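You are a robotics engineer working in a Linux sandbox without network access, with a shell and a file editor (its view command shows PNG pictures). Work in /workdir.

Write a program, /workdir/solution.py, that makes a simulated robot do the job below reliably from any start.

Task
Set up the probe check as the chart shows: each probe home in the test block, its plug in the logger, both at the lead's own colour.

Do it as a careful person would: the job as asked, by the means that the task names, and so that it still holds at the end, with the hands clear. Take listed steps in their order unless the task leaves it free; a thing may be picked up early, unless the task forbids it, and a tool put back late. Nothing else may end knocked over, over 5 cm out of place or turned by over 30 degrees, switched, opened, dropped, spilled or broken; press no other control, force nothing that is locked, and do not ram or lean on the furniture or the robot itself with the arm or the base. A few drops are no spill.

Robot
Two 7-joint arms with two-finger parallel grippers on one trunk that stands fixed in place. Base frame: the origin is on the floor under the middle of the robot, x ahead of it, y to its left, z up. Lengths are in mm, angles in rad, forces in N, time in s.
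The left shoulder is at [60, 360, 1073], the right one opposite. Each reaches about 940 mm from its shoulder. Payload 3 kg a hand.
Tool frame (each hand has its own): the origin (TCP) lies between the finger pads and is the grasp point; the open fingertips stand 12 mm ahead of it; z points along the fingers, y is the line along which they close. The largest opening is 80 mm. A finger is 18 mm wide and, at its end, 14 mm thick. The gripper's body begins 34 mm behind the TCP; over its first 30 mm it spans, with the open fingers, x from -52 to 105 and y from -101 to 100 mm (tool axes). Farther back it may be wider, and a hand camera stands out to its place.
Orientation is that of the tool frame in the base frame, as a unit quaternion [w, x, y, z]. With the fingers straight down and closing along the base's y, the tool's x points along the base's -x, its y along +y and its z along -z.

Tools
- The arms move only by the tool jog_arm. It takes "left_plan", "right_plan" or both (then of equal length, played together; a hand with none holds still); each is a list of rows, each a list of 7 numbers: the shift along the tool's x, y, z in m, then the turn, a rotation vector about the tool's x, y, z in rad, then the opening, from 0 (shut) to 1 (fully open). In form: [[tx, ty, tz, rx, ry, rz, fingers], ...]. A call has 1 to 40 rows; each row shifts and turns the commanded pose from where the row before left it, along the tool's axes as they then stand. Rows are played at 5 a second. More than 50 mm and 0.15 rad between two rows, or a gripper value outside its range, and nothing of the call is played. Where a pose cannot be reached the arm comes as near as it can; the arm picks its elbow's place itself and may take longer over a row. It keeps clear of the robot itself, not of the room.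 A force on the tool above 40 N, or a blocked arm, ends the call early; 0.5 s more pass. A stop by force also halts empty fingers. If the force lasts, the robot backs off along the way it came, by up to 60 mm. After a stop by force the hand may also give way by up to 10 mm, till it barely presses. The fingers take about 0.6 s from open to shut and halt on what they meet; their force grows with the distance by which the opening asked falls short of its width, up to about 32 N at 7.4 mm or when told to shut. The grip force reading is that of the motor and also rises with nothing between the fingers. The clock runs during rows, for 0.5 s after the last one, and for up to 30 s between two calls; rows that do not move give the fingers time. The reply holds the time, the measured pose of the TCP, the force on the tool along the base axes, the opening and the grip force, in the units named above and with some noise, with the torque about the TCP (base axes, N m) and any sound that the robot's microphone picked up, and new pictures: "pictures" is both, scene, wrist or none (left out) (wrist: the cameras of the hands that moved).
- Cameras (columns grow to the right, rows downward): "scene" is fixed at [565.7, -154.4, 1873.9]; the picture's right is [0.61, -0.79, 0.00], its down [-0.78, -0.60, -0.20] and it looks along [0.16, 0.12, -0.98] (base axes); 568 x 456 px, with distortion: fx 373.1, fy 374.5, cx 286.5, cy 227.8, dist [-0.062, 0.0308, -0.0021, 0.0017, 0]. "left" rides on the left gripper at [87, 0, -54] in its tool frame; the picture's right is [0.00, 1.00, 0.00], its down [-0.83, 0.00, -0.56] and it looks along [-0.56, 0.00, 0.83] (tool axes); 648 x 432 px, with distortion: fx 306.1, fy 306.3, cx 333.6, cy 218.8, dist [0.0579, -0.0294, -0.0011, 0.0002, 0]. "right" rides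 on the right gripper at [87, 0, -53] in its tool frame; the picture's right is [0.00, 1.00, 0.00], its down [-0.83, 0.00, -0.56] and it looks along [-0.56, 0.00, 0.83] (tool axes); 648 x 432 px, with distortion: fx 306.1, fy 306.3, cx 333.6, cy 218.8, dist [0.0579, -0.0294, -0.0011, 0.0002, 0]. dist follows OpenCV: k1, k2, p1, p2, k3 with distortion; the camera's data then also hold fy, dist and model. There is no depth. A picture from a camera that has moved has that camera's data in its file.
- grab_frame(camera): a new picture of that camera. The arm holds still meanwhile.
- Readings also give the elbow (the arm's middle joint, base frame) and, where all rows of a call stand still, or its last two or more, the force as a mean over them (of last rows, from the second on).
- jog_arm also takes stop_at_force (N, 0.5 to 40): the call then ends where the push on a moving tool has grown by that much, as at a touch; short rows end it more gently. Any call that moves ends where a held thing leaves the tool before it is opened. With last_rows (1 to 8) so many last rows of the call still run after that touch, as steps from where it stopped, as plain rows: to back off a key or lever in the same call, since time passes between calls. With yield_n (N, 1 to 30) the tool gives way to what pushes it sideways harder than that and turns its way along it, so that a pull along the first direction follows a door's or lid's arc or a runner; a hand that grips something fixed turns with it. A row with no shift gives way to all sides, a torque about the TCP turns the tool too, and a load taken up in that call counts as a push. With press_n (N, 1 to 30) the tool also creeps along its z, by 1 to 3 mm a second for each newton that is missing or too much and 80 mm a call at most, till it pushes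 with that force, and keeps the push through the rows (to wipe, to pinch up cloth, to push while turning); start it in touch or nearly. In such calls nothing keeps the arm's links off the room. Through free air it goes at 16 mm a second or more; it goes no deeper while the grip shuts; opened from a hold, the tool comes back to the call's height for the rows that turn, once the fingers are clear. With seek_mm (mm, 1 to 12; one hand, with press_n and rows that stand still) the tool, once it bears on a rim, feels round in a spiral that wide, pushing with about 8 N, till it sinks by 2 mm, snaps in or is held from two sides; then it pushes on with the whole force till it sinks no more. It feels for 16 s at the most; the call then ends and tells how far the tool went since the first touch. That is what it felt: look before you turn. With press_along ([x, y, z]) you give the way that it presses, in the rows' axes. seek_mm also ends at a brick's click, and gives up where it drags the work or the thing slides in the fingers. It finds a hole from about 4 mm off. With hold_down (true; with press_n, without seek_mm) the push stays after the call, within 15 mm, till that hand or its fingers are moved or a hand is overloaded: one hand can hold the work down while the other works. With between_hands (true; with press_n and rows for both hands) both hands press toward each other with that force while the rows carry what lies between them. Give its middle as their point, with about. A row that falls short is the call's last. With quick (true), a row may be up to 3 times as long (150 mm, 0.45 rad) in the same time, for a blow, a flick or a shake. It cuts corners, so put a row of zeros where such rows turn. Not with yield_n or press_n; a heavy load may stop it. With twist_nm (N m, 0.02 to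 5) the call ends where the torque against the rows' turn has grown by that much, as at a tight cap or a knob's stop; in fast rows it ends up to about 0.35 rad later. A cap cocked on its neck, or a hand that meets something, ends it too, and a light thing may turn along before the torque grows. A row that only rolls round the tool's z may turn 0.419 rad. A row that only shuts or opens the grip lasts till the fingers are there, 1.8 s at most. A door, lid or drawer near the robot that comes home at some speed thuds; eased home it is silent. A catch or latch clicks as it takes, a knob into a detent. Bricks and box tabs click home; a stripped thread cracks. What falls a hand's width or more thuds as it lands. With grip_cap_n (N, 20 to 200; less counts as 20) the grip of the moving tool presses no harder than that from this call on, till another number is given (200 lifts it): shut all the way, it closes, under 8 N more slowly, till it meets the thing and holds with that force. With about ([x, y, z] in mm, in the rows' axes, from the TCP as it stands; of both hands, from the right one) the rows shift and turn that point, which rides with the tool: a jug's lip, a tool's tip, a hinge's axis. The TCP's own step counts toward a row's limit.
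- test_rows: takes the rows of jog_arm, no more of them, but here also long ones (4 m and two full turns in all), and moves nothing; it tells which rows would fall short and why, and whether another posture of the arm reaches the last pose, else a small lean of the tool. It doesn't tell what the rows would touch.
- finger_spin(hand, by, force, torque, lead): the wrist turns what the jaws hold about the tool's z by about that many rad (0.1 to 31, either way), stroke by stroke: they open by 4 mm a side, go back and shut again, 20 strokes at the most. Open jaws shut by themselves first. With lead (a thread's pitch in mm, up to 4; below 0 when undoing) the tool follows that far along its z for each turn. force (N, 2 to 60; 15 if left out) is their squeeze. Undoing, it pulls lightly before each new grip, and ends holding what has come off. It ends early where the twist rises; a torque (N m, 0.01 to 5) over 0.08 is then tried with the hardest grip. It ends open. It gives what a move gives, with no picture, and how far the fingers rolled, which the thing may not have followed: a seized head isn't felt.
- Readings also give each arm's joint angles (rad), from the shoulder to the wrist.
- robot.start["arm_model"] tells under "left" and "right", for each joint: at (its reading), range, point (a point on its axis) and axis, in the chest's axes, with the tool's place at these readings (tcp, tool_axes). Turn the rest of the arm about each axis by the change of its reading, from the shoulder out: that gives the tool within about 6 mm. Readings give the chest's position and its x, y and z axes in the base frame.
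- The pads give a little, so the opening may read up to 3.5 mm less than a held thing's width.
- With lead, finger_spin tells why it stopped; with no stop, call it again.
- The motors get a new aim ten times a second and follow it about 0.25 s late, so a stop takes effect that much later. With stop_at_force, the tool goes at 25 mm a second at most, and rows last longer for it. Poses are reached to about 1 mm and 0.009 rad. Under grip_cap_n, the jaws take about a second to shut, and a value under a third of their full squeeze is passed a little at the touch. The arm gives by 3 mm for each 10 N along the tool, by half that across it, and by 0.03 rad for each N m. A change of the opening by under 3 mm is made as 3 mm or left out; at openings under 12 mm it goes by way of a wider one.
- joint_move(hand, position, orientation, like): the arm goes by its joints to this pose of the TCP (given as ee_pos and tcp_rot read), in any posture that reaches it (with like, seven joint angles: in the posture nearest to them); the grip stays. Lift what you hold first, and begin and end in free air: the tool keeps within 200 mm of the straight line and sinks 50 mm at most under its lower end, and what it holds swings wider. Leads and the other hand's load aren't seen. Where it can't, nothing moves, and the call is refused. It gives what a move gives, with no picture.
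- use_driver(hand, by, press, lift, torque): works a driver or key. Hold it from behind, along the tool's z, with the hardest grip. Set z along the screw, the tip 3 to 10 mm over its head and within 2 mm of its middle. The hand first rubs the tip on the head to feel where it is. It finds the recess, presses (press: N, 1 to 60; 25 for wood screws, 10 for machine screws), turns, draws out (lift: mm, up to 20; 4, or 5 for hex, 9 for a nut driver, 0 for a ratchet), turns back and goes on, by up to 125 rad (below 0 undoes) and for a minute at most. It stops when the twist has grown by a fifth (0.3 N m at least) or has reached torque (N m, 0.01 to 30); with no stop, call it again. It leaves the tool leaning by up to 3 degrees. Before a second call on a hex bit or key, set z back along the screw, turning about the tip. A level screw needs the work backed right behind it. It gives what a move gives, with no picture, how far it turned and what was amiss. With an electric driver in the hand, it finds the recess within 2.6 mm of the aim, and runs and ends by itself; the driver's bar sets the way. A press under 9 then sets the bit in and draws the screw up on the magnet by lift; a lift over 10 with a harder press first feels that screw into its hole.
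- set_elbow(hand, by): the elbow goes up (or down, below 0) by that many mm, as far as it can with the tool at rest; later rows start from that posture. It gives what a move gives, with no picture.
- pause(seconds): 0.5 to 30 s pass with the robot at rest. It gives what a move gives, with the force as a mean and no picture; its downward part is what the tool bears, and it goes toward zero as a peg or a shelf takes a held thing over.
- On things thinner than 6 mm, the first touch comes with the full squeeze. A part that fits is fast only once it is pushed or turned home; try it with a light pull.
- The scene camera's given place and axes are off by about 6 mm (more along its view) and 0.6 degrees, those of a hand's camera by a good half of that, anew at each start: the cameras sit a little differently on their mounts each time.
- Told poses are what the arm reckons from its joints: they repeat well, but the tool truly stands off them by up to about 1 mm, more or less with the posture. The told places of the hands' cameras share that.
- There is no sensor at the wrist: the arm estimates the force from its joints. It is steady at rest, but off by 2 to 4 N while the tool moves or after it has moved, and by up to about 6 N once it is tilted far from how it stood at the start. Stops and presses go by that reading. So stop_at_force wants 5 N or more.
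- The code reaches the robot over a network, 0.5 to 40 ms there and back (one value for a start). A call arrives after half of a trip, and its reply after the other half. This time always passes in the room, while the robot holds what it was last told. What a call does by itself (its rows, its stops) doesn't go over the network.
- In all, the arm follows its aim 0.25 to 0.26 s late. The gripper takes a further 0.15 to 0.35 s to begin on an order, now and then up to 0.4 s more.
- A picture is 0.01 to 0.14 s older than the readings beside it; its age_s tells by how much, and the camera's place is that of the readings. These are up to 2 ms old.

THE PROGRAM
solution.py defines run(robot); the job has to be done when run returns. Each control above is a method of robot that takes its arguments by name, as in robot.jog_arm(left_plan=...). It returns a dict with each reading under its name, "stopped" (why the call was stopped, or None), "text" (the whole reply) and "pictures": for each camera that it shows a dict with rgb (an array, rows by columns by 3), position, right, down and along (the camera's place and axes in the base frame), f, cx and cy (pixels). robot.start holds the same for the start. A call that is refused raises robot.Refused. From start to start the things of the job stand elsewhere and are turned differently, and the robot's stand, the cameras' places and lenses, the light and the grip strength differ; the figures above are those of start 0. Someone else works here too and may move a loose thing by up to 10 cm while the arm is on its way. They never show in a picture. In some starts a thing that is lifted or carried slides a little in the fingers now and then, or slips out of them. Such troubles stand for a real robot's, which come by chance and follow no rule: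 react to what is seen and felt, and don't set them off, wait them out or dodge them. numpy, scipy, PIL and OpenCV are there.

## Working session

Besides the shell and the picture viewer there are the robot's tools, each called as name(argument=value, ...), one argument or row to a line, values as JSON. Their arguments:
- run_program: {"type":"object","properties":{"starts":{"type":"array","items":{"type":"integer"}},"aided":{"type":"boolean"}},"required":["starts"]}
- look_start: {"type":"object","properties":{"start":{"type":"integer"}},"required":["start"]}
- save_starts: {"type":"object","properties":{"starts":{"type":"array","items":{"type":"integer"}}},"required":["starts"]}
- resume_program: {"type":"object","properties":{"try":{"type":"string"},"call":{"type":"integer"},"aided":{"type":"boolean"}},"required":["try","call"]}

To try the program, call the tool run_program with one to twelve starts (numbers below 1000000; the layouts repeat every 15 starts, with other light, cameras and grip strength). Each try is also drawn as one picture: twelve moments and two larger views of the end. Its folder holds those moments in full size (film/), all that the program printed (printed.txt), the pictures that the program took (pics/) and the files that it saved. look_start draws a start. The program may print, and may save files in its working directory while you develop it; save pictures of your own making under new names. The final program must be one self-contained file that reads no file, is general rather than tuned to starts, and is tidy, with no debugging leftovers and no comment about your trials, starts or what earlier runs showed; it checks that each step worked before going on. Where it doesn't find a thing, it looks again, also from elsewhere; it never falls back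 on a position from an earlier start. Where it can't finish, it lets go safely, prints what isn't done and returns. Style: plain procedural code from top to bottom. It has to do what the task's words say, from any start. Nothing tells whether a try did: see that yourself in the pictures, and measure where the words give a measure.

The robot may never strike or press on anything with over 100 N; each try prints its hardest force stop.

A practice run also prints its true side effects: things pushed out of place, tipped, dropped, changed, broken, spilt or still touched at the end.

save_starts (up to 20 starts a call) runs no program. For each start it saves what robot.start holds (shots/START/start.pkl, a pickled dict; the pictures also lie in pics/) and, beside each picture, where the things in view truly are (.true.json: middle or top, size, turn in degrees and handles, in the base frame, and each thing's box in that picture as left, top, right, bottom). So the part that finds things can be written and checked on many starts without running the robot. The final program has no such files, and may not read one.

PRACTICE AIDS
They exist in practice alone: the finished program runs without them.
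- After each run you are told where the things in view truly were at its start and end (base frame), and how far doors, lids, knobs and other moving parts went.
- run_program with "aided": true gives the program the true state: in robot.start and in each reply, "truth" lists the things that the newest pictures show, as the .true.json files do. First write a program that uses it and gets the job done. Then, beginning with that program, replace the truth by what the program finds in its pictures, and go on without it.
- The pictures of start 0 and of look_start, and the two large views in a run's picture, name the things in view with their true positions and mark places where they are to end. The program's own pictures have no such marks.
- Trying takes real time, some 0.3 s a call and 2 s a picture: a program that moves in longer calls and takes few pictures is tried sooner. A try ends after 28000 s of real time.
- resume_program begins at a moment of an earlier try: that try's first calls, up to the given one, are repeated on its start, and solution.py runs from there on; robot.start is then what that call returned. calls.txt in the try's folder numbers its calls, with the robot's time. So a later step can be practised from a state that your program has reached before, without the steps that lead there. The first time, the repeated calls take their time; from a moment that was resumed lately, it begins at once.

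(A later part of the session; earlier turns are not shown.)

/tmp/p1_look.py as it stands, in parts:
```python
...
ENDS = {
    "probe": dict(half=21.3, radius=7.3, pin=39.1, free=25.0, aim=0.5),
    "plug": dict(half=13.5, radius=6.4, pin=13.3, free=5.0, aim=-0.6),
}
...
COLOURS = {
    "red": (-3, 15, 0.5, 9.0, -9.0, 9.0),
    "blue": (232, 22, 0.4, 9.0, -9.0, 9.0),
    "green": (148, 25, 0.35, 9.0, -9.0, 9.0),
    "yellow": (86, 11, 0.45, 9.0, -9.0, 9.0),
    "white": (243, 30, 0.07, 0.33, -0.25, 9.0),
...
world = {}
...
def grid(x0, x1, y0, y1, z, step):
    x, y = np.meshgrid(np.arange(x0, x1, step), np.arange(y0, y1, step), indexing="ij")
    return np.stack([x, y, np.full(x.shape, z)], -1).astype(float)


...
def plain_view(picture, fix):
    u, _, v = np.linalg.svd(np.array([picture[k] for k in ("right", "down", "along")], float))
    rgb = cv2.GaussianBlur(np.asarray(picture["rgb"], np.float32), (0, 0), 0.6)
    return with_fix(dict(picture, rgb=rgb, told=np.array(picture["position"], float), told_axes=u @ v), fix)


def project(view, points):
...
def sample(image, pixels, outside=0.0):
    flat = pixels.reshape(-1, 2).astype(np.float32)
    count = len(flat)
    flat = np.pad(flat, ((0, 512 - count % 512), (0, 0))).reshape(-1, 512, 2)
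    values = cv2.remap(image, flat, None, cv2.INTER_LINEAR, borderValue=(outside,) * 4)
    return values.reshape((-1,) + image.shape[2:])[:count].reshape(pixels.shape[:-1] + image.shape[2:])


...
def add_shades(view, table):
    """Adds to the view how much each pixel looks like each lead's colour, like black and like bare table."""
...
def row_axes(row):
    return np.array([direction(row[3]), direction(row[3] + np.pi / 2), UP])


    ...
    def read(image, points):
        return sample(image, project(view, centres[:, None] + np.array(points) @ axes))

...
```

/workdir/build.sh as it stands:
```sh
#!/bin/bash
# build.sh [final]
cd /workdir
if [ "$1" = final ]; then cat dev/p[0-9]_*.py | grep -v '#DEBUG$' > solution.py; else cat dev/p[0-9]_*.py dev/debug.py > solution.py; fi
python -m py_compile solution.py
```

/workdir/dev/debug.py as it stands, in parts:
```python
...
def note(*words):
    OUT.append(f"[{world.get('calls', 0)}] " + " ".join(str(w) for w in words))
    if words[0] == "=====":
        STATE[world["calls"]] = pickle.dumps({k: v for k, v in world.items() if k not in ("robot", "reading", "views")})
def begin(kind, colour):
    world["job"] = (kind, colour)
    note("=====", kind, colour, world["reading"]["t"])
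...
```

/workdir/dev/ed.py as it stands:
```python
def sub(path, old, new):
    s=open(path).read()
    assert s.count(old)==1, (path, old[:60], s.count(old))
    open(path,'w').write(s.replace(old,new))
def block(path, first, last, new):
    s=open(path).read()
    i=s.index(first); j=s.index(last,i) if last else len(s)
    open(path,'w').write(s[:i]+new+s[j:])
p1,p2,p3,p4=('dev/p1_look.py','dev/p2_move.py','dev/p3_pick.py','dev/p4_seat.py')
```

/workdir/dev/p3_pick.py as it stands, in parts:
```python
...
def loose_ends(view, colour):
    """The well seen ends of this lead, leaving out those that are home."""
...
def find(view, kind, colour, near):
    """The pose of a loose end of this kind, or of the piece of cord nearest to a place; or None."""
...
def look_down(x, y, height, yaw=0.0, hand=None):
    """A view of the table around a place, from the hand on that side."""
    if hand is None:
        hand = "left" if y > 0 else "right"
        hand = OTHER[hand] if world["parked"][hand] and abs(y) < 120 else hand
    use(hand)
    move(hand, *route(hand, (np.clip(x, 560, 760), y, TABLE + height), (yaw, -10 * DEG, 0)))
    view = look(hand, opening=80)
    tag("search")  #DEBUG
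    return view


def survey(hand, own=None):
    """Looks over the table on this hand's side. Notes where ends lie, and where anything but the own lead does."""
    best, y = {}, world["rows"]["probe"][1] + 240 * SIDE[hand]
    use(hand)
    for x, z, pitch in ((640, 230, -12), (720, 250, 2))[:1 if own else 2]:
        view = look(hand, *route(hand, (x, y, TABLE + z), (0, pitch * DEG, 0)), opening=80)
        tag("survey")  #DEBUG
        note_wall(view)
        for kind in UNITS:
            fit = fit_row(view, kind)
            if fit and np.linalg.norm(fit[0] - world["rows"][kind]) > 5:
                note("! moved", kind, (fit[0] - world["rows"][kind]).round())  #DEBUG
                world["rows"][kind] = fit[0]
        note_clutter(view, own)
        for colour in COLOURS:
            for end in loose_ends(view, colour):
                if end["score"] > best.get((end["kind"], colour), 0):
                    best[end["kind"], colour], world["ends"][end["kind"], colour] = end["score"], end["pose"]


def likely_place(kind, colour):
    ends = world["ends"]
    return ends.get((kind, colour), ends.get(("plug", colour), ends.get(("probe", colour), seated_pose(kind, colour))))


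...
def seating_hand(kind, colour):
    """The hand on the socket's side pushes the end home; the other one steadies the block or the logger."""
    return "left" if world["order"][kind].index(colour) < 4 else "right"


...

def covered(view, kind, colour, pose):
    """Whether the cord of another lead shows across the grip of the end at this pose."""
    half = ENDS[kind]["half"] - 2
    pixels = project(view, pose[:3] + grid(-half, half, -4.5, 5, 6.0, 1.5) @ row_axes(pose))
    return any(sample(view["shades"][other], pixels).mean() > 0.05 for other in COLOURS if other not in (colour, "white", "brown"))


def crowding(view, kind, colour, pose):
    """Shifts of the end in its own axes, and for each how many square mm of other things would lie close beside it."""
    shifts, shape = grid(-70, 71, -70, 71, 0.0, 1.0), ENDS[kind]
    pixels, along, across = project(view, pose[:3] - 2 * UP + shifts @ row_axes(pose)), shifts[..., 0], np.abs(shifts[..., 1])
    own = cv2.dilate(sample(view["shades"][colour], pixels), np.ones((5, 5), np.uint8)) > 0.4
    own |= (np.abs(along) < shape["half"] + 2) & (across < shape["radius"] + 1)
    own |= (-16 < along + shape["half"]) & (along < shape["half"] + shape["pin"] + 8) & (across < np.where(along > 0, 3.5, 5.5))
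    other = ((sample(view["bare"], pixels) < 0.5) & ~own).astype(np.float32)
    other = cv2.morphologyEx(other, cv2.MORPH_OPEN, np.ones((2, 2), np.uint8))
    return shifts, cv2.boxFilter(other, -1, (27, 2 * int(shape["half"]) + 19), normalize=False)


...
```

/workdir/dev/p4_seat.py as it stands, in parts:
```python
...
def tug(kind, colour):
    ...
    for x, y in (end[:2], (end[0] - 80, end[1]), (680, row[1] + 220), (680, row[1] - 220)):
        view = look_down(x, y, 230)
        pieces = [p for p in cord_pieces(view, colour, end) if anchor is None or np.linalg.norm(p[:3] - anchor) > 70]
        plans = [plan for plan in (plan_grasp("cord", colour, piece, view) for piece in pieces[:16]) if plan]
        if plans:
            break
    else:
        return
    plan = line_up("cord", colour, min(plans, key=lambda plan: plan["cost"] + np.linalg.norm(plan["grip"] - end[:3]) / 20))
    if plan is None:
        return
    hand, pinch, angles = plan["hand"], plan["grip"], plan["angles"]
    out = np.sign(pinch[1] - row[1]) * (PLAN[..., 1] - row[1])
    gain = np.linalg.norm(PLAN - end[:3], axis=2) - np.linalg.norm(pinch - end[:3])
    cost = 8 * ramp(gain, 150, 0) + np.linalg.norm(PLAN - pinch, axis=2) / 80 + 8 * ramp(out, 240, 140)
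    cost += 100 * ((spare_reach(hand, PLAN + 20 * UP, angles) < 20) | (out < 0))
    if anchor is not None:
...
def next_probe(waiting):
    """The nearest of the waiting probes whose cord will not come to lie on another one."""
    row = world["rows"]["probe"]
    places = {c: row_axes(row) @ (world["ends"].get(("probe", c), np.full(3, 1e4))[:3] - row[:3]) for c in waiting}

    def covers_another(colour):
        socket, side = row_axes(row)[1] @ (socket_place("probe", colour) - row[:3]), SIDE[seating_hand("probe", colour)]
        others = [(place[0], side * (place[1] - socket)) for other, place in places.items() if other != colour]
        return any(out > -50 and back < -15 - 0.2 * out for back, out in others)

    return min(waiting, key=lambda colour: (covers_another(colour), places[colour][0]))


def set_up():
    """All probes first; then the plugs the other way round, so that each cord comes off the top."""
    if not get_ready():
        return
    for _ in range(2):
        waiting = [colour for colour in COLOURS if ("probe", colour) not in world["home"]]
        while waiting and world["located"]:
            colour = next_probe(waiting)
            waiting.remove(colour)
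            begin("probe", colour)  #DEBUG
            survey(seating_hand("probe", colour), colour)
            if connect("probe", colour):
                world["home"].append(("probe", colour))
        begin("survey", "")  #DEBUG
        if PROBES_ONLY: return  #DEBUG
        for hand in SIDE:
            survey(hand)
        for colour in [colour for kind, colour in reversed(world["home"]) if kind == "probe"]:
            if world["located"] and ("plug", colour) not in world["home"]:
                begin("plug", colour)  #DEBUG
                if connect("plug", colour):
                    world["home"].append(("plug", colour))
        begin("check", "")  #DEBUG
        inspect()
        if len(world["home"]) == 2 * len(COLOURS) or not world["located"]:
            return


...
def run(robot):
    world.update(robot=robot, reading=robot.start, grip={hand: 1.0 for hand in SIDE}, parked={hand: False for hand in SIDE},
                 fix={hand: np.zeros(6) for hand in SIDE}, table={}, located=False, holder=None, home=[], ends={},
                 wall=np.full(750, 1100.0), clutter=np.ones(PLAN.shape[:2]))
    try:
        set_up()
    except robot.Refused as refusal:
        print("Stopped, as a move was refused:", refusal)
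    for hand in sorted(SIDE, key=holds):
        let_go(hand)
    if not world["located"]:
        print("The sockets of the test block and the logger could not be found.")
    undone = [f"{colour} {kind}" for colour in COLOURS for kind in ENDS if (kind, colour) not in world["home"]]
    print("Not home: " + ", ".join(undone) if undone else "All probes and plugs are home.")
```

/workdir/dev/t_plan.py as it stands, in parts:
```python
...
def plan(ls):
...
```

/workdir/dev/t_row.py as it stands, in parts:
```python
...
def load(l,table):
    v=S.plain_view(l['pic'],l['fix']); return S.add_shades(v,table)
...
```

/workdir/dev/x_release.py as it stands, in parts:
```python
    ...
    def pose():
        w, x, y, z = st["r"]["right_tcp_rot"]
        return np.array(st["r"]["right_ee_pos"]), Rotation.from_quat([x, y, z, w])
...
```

View /workdir/pics/a.png

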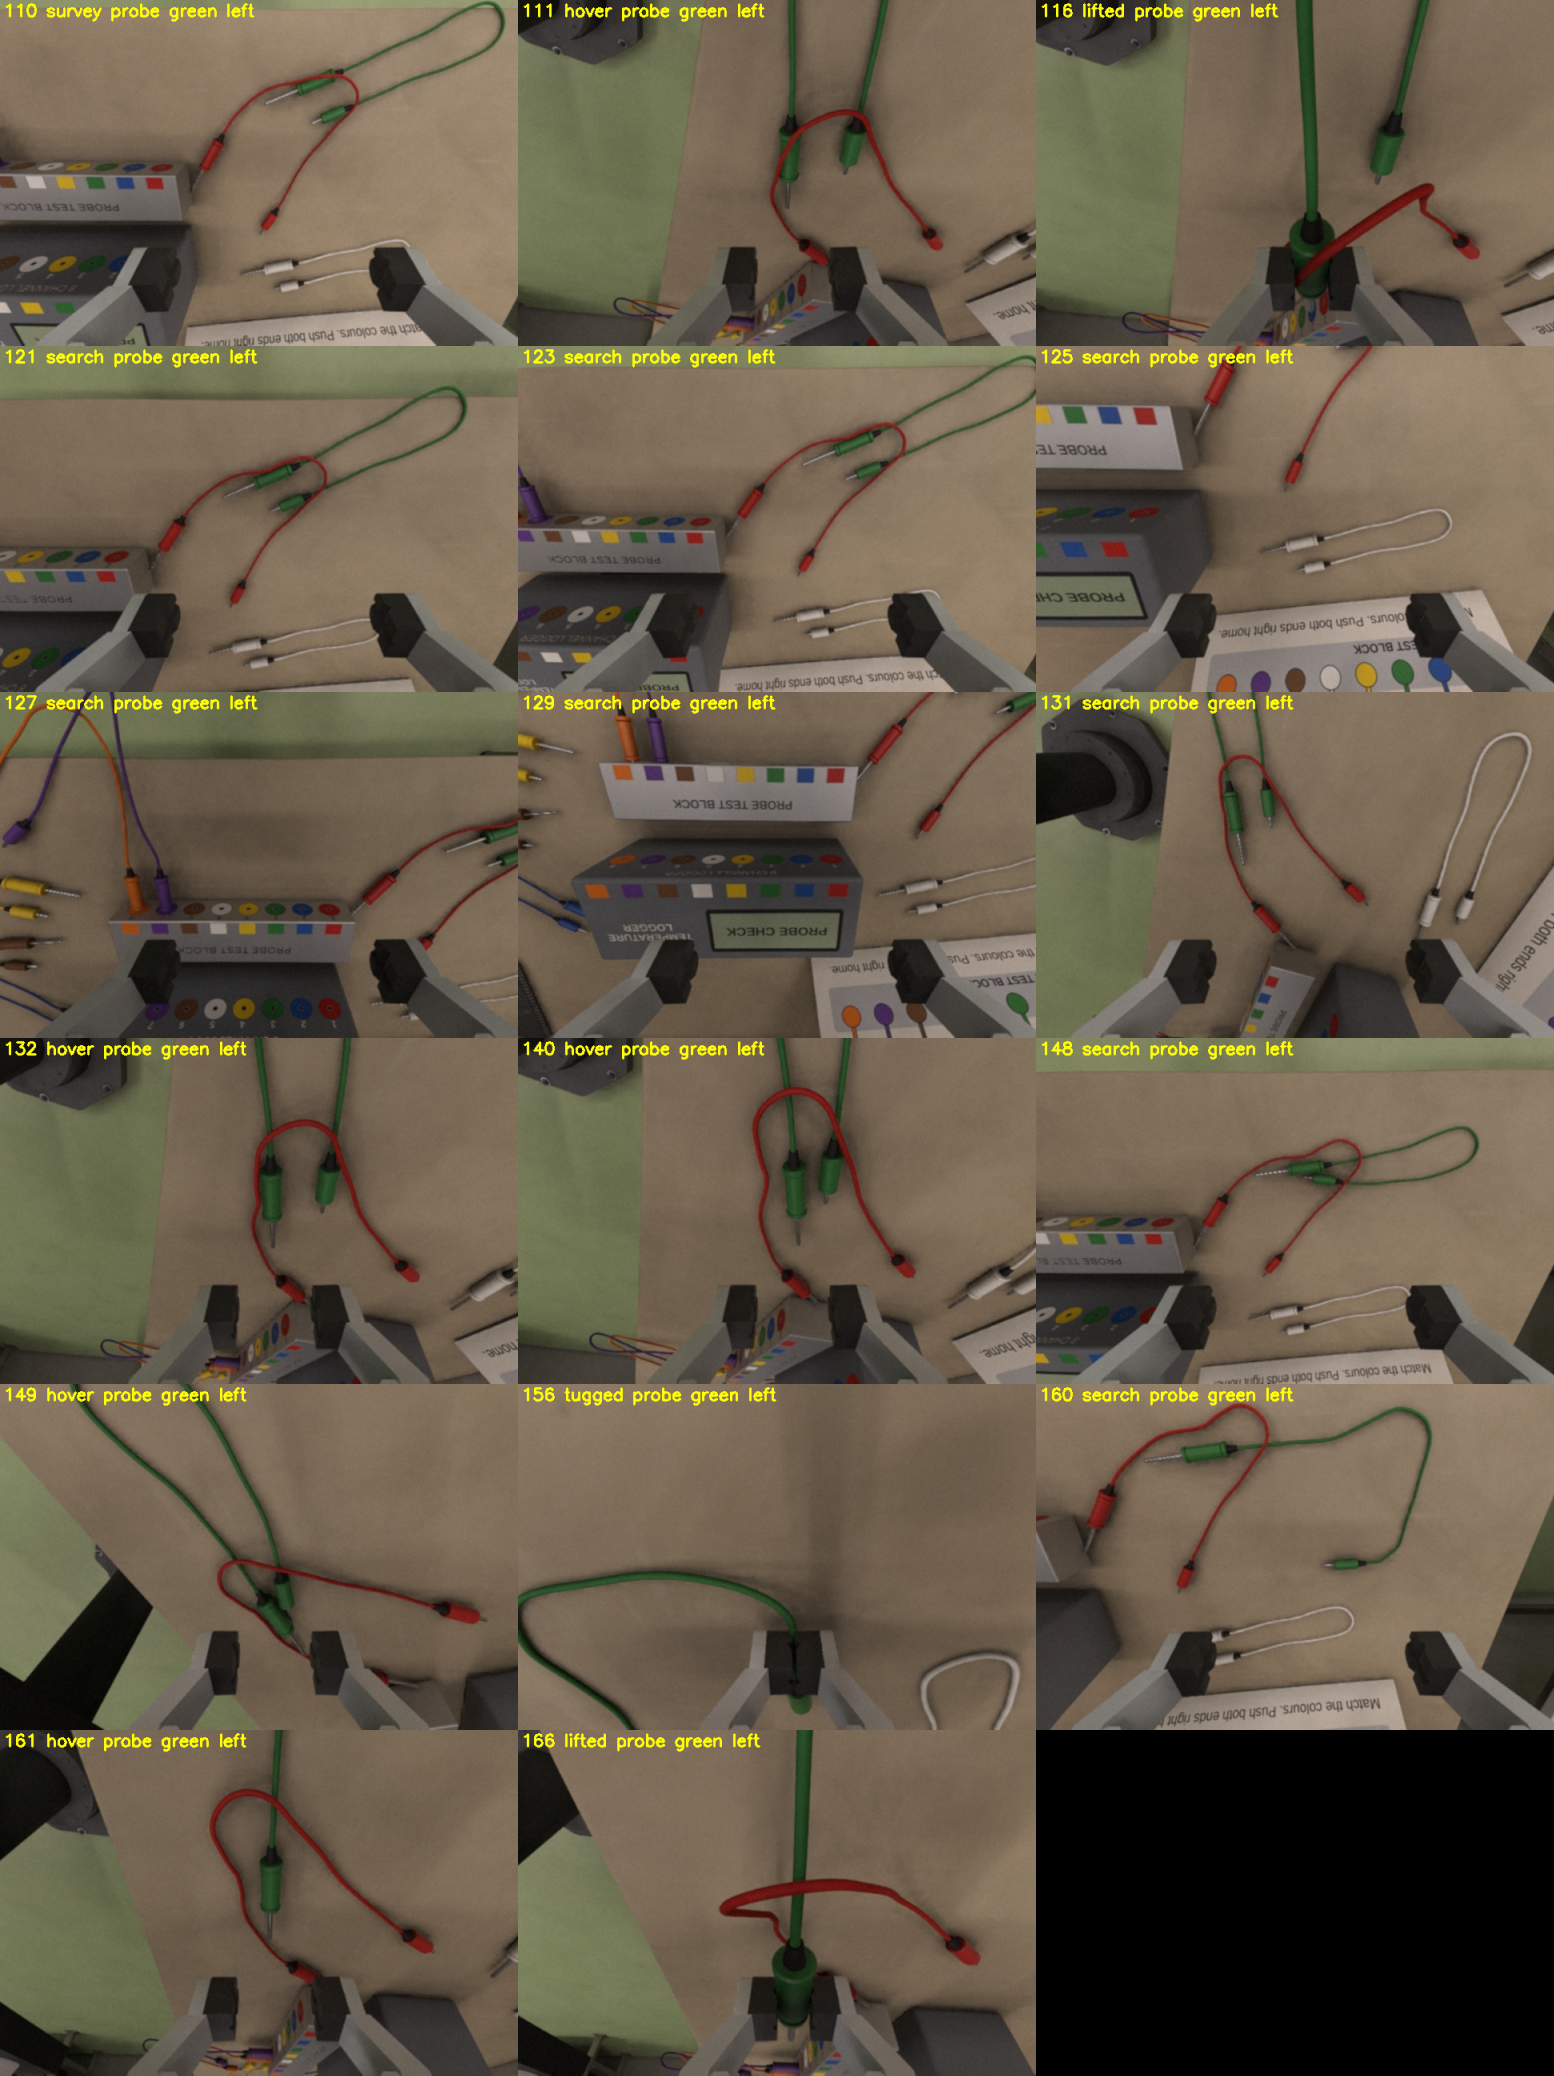

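```bash
cd /workdir && cat > /tmp/e2.py <<'E'
exec(open('dev/ed.py').read())
block(p3,'def covered(','def crowding(','''def cords_across(view, kind, colour, pose):
    """The colours of the other leads whose cords show across the grip of the end at this pose."""
    half = ENDS[kind]["half"] - 2
    pixels = project(view, pose[:3] + grid(-half, half, -4.5, 5, 6.0, 1.5) @ row_axes(pose))
    return [c for c in COLOURS if c not in (colour, "white", "brown") and sample(view["shades"][c], pixels).mean() > 0.05]


''')
s=open(p3).read().replace('covered(','cords_across('); open(p3,'w').write(s)
sub(p3,'''world["ends"][end["kind"], colour] = end["score"], end["pose"]
''','''world["ends"][end["kind"], colour] = end["score"], end["pose"]
                    world["across"][end["kind"], colour] = cords_across(view, end["kind"], colour, end["pose"])
''')
sub(p4,'''    """The nearest of the waiting probes whose cord will not come to lie on another one."""''',
'''    """The nearest of the waiting probes whose cord will not come to lie on another one, or the lead that lies across it."""''')
sub(p4,'''    return min(waiting, key=lambda colour: (covers_another(colour), places[colour][0]))''',
'''    nearest = min(waiting, key=lambda colour: (covers_another(colour), places[colour][0]))
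    return next((colour for colour in world["across"].get(("probe", nearest), ()) if colour in waiting), nearest)''')
sub(p4,'''            colour = next_probe(waiting)
            waiting.remove(colour)
            begin("probe", colour)  #DEBUG
            survey(seating_hand("probe", colour), colour)
''','''            begin("probe", next_probe(waiting))  #DEBUG
            for _ in range(2):
                colour = next_probe(waiting)
                survey(seating_hand("probe", colour), colour)
                if colour == next_probe(waiting):
                    break
                note("! rather", next_probe(waiting)); world["job"] = ("probe", next_probe(waiting))  #DEBUG
            waiting.remove(colour)
''')
sub(p4,'home=[], ends={},','home=[], ends={}, across={},')
sub(p4,'np.linalg.norm(plan["grip"] - end[:3]) / 20','np.linalg.norm(plan["grip"] - end[:3]) / 30')
E
python /tmp/e2.py; sed -i 's/^PROBES_ONLY = .*/PROBES_ONLY = False/; s/^CAP = .*/CAP = 2600/' dev/debug.py; ./build.sh; cat > dev/t_across.py <<'E'
import pickle,glob,sys,numpy as np,cv2
src=''.join(open(f'dev/{n}.py').read() for n in('p1_look','p2_move','p3_pick','p4_seat'))
exec('\n'.join(l for l in src.split('\n') if not l.endswith('#DEBUG')))
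for run in sys.argv[1:]:
    L=pickle.load(open(run+'/log.pkl','rb')); out=[]
    for l in L:
        if l.get('tag')=='survey' and (not l['job'] or l['job'][0]=='probe'):
            world.update(rows=l['rows'],order=l['order'],home=list(l['home']))
            v=add_shades(plain_view(l['pic'],l['fix']),l['table'])
            for c in COLOURS:
                if ('probe',c) in world['home']: continue
                for e in loose_ends(v,c):
                    a=cords_across(v,e['kind'],c,e['pose'])
                    if a and e['kind']=='probe': out.append((l['call'],c,a))
    print(run,out)
E
python dev/t_across.py runs/024_start{72,75,63,74} runs/019_start57
```

```text
runs/024_start72 [(19, 'brown', ['orange'])]
runs/024_start75 []
runs/024_start63 [(19, 'brown', ['orange'])]
runs/024_start74 []
runs/019_start57 [(19, 'brown', ['orange']), (281, 'brown', ['orange'])]
```

```bash
cd /workdir && cat > /tmp/e3.py <<'E'
exec(open('dev/ed.py').read())
sub(p3,'''                    world["across"][end["kind"], colour] = cords_across(view, end["kind"], colour, end["pose"])
''','''    return view
''')
sub(p3,'''    """Looks over the table on this hand's side. Notes where ends lie, and where anything but the own lead does."""''',
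'''    """Looks over this hand's side of the table, and notes the ends and the clutter there. Returns the last view."""''')
sub(p3,'''    return [c for c in COLOURS if c not in (colour, "white", "brown") and sample(view["shades"][c], pixels).mean() > 0.05]''',
'''    distinct = [other for other in COLOURS if other not in (colour, "white", "brown") and (colour, other) != ("brown", "orange")]
    return [other for other in distinct if sample(view["shades"][other], pixels).mean() > 0.05]''')
sub(p4,'''will not come to lie on another one, or the lead that lies across it."""''','''will not come to lie on another one."""''')
sub(p4,'''    nearest = min(waiting, key=lambda colour: (covers_another(colour), places[colour][0]))
    return next((colour for colour in world["across"].get(("probe", nearest), ()) if colour in waiting), nearest)''',
'''    return min(waiting, key=lambda colour: (covers_another(colour), places[colour][0]))''')
block(p4,'''            begin("probe", next_probe(waiting))''','''            waiting.remove(colour)''','''            colour = next_probe(waiting)
            begin("probe", colour)  #DEBUG
            view = survey(seating_hand("probe", colour), colour)
            on_top = [other for other in cords_across(view, "probe", colour, likely_place("probe", colour)) if other in waiting]
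            if on_top:
                colour = on_top[0]
                note("! rather", colour); world["job"] = ("probe", colour)  #DEBUG
                survey(seating_hand("probe", colour), colour)
''')
sub(p4,' across={},','')
E
python /tmp/e3.py; ./build.sh; python - <<'E'
import pickle,glob,sys,numpy as np,cv2
src=''.join(open(f'dev/{n}.py').read() for n in('p1_look','p2_move','p3_pick','p4_seat'))
exec('\n'.join(l for l in src.split('\n') if not l.endswith('#DEBUG')))
for run in sorted(glob.glob('runs/024*'))+['runs/019_start57']:
    L=pickle.load(open(run+'/log.pkl','rb')); S=pickle.load(open(run+'/state.pkl','rb')); out=[]
    for l in L:
        if l.get('tag')=='survey' and l['job'] and l['job'][0]=='probe':
            world.update(pickle.loads(S[max(k for k in S if k<=l['call'])]))
            v=add_shades(plain_view(l['pic'],l['fix']),l['table']); c=l['job'][1]
            p=likely_place('probe',c); q=find(v,'probe',c,None)
            a=cords_across(v,'probe',c,p if q is None else q)
            if a: out.append((l['call'],c,a,q is None))
    print(run,out)
E
```

```text
runs/024_start61 []
runs/024_start62 []
runs/024_start63 []
runs/024_start66 []
runs/024_start67 []
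runs/024_start68 []
runs/024_start70 []
runs/024_start71 []
runs/024_start72 [(110, 'green', ['red'], True)]
runs/024_start73 []
runs/024_start74 []
runs/024_start75 []
runs/019_start57 [(110, 'green', ['red'], True)]
```

```bash
cd /workdir && ./build.sh && wc -l solution.py && ls runs | tail -5 && cat dev/debug.py | head -40
```

```text
1579 solution.py
024_start73
024_start74
024_start75
025_start62
025_start68
import pickle, os
np.set_printoptions(precision=2, suppress=True, linewidth=250)
LOG = []
OUT = []
STATE = {}
LIMIT = 8
CAP = 2600
FILM = False
PROBES_ONLY = False
RESUME = None
def resumed():
    if RESUME:
        state = pickle.loads(pickle.load(open(RESUME[0] + "/state.pkl", "rb"))[RESUME[1]])
        world.update(state)
    return bool(RESUME)
def note(*words):
    OUT.append(f"[{world.get('calls', 0)}] " + " ".join(str(w) for w in words))
    if words[0] == "=====":
        STATE[world["calls"]] = pickle.dumps({k: v for k, v in world.items() if k not in ("robot", "reading", "views")})
def begin(kind, colour):
    world["job"] = (kind, colour)
    note("=====", kind, colour, world["reading"]["t"])
JOINTS = []
def trace(hand, reading, path):
    world["calls"] = world.get("calls", 0) + 1
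    extra = " | ".join(l for l in reading["text"].split("\n") if not l.startswith(("left_", "right_", "chest", "t:", "left joints", "right joints")))
    p, a = tool_pose(hand)
    if reading["t"] > CAP:
        raise SystemExit("cap")
    JOINTS.append((world["calls"], reading["left_joint angles"], reading["right_joint angles"], reading["left_opening"], reading["right_opening"]))
    err = np.round(p - path[-1][0], 1) if len(path) else ""
    other = "left" if hand == "right" else "right"
    hold = f"H{reading[other + '_wrist_force']}" if np.linalg.norm(reading[other + "_wrist_force"]) > 8 else ""
    note("   ", hand[0], reading["t"], p.round(1), (a / DEG).round(1), "err", err, "F", reading[hand + "_wrist_force"], hold, "o", reading[hand + "_opening"], extra[:260])
def keep(hand, reading):
    LOG.append(dict(call=world["calls"], hand=hand, pic=reading["pictures"][hand], truth=reading.get("truth"), pose=tool_pose(hand), opening=reading[hand + "_opening"],
                    fix=world["fix"][hand], table=world["table"].get(hand), rows=dict(world.get("rows", {})), order=world.get("order"), job=world.get("job"), held=world.get("held"), home=set(world.get("home", ()))))
def film(hand):
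    reading = world["robot"].grab_frame(camera="scene")
    world["calls"] += 1
```

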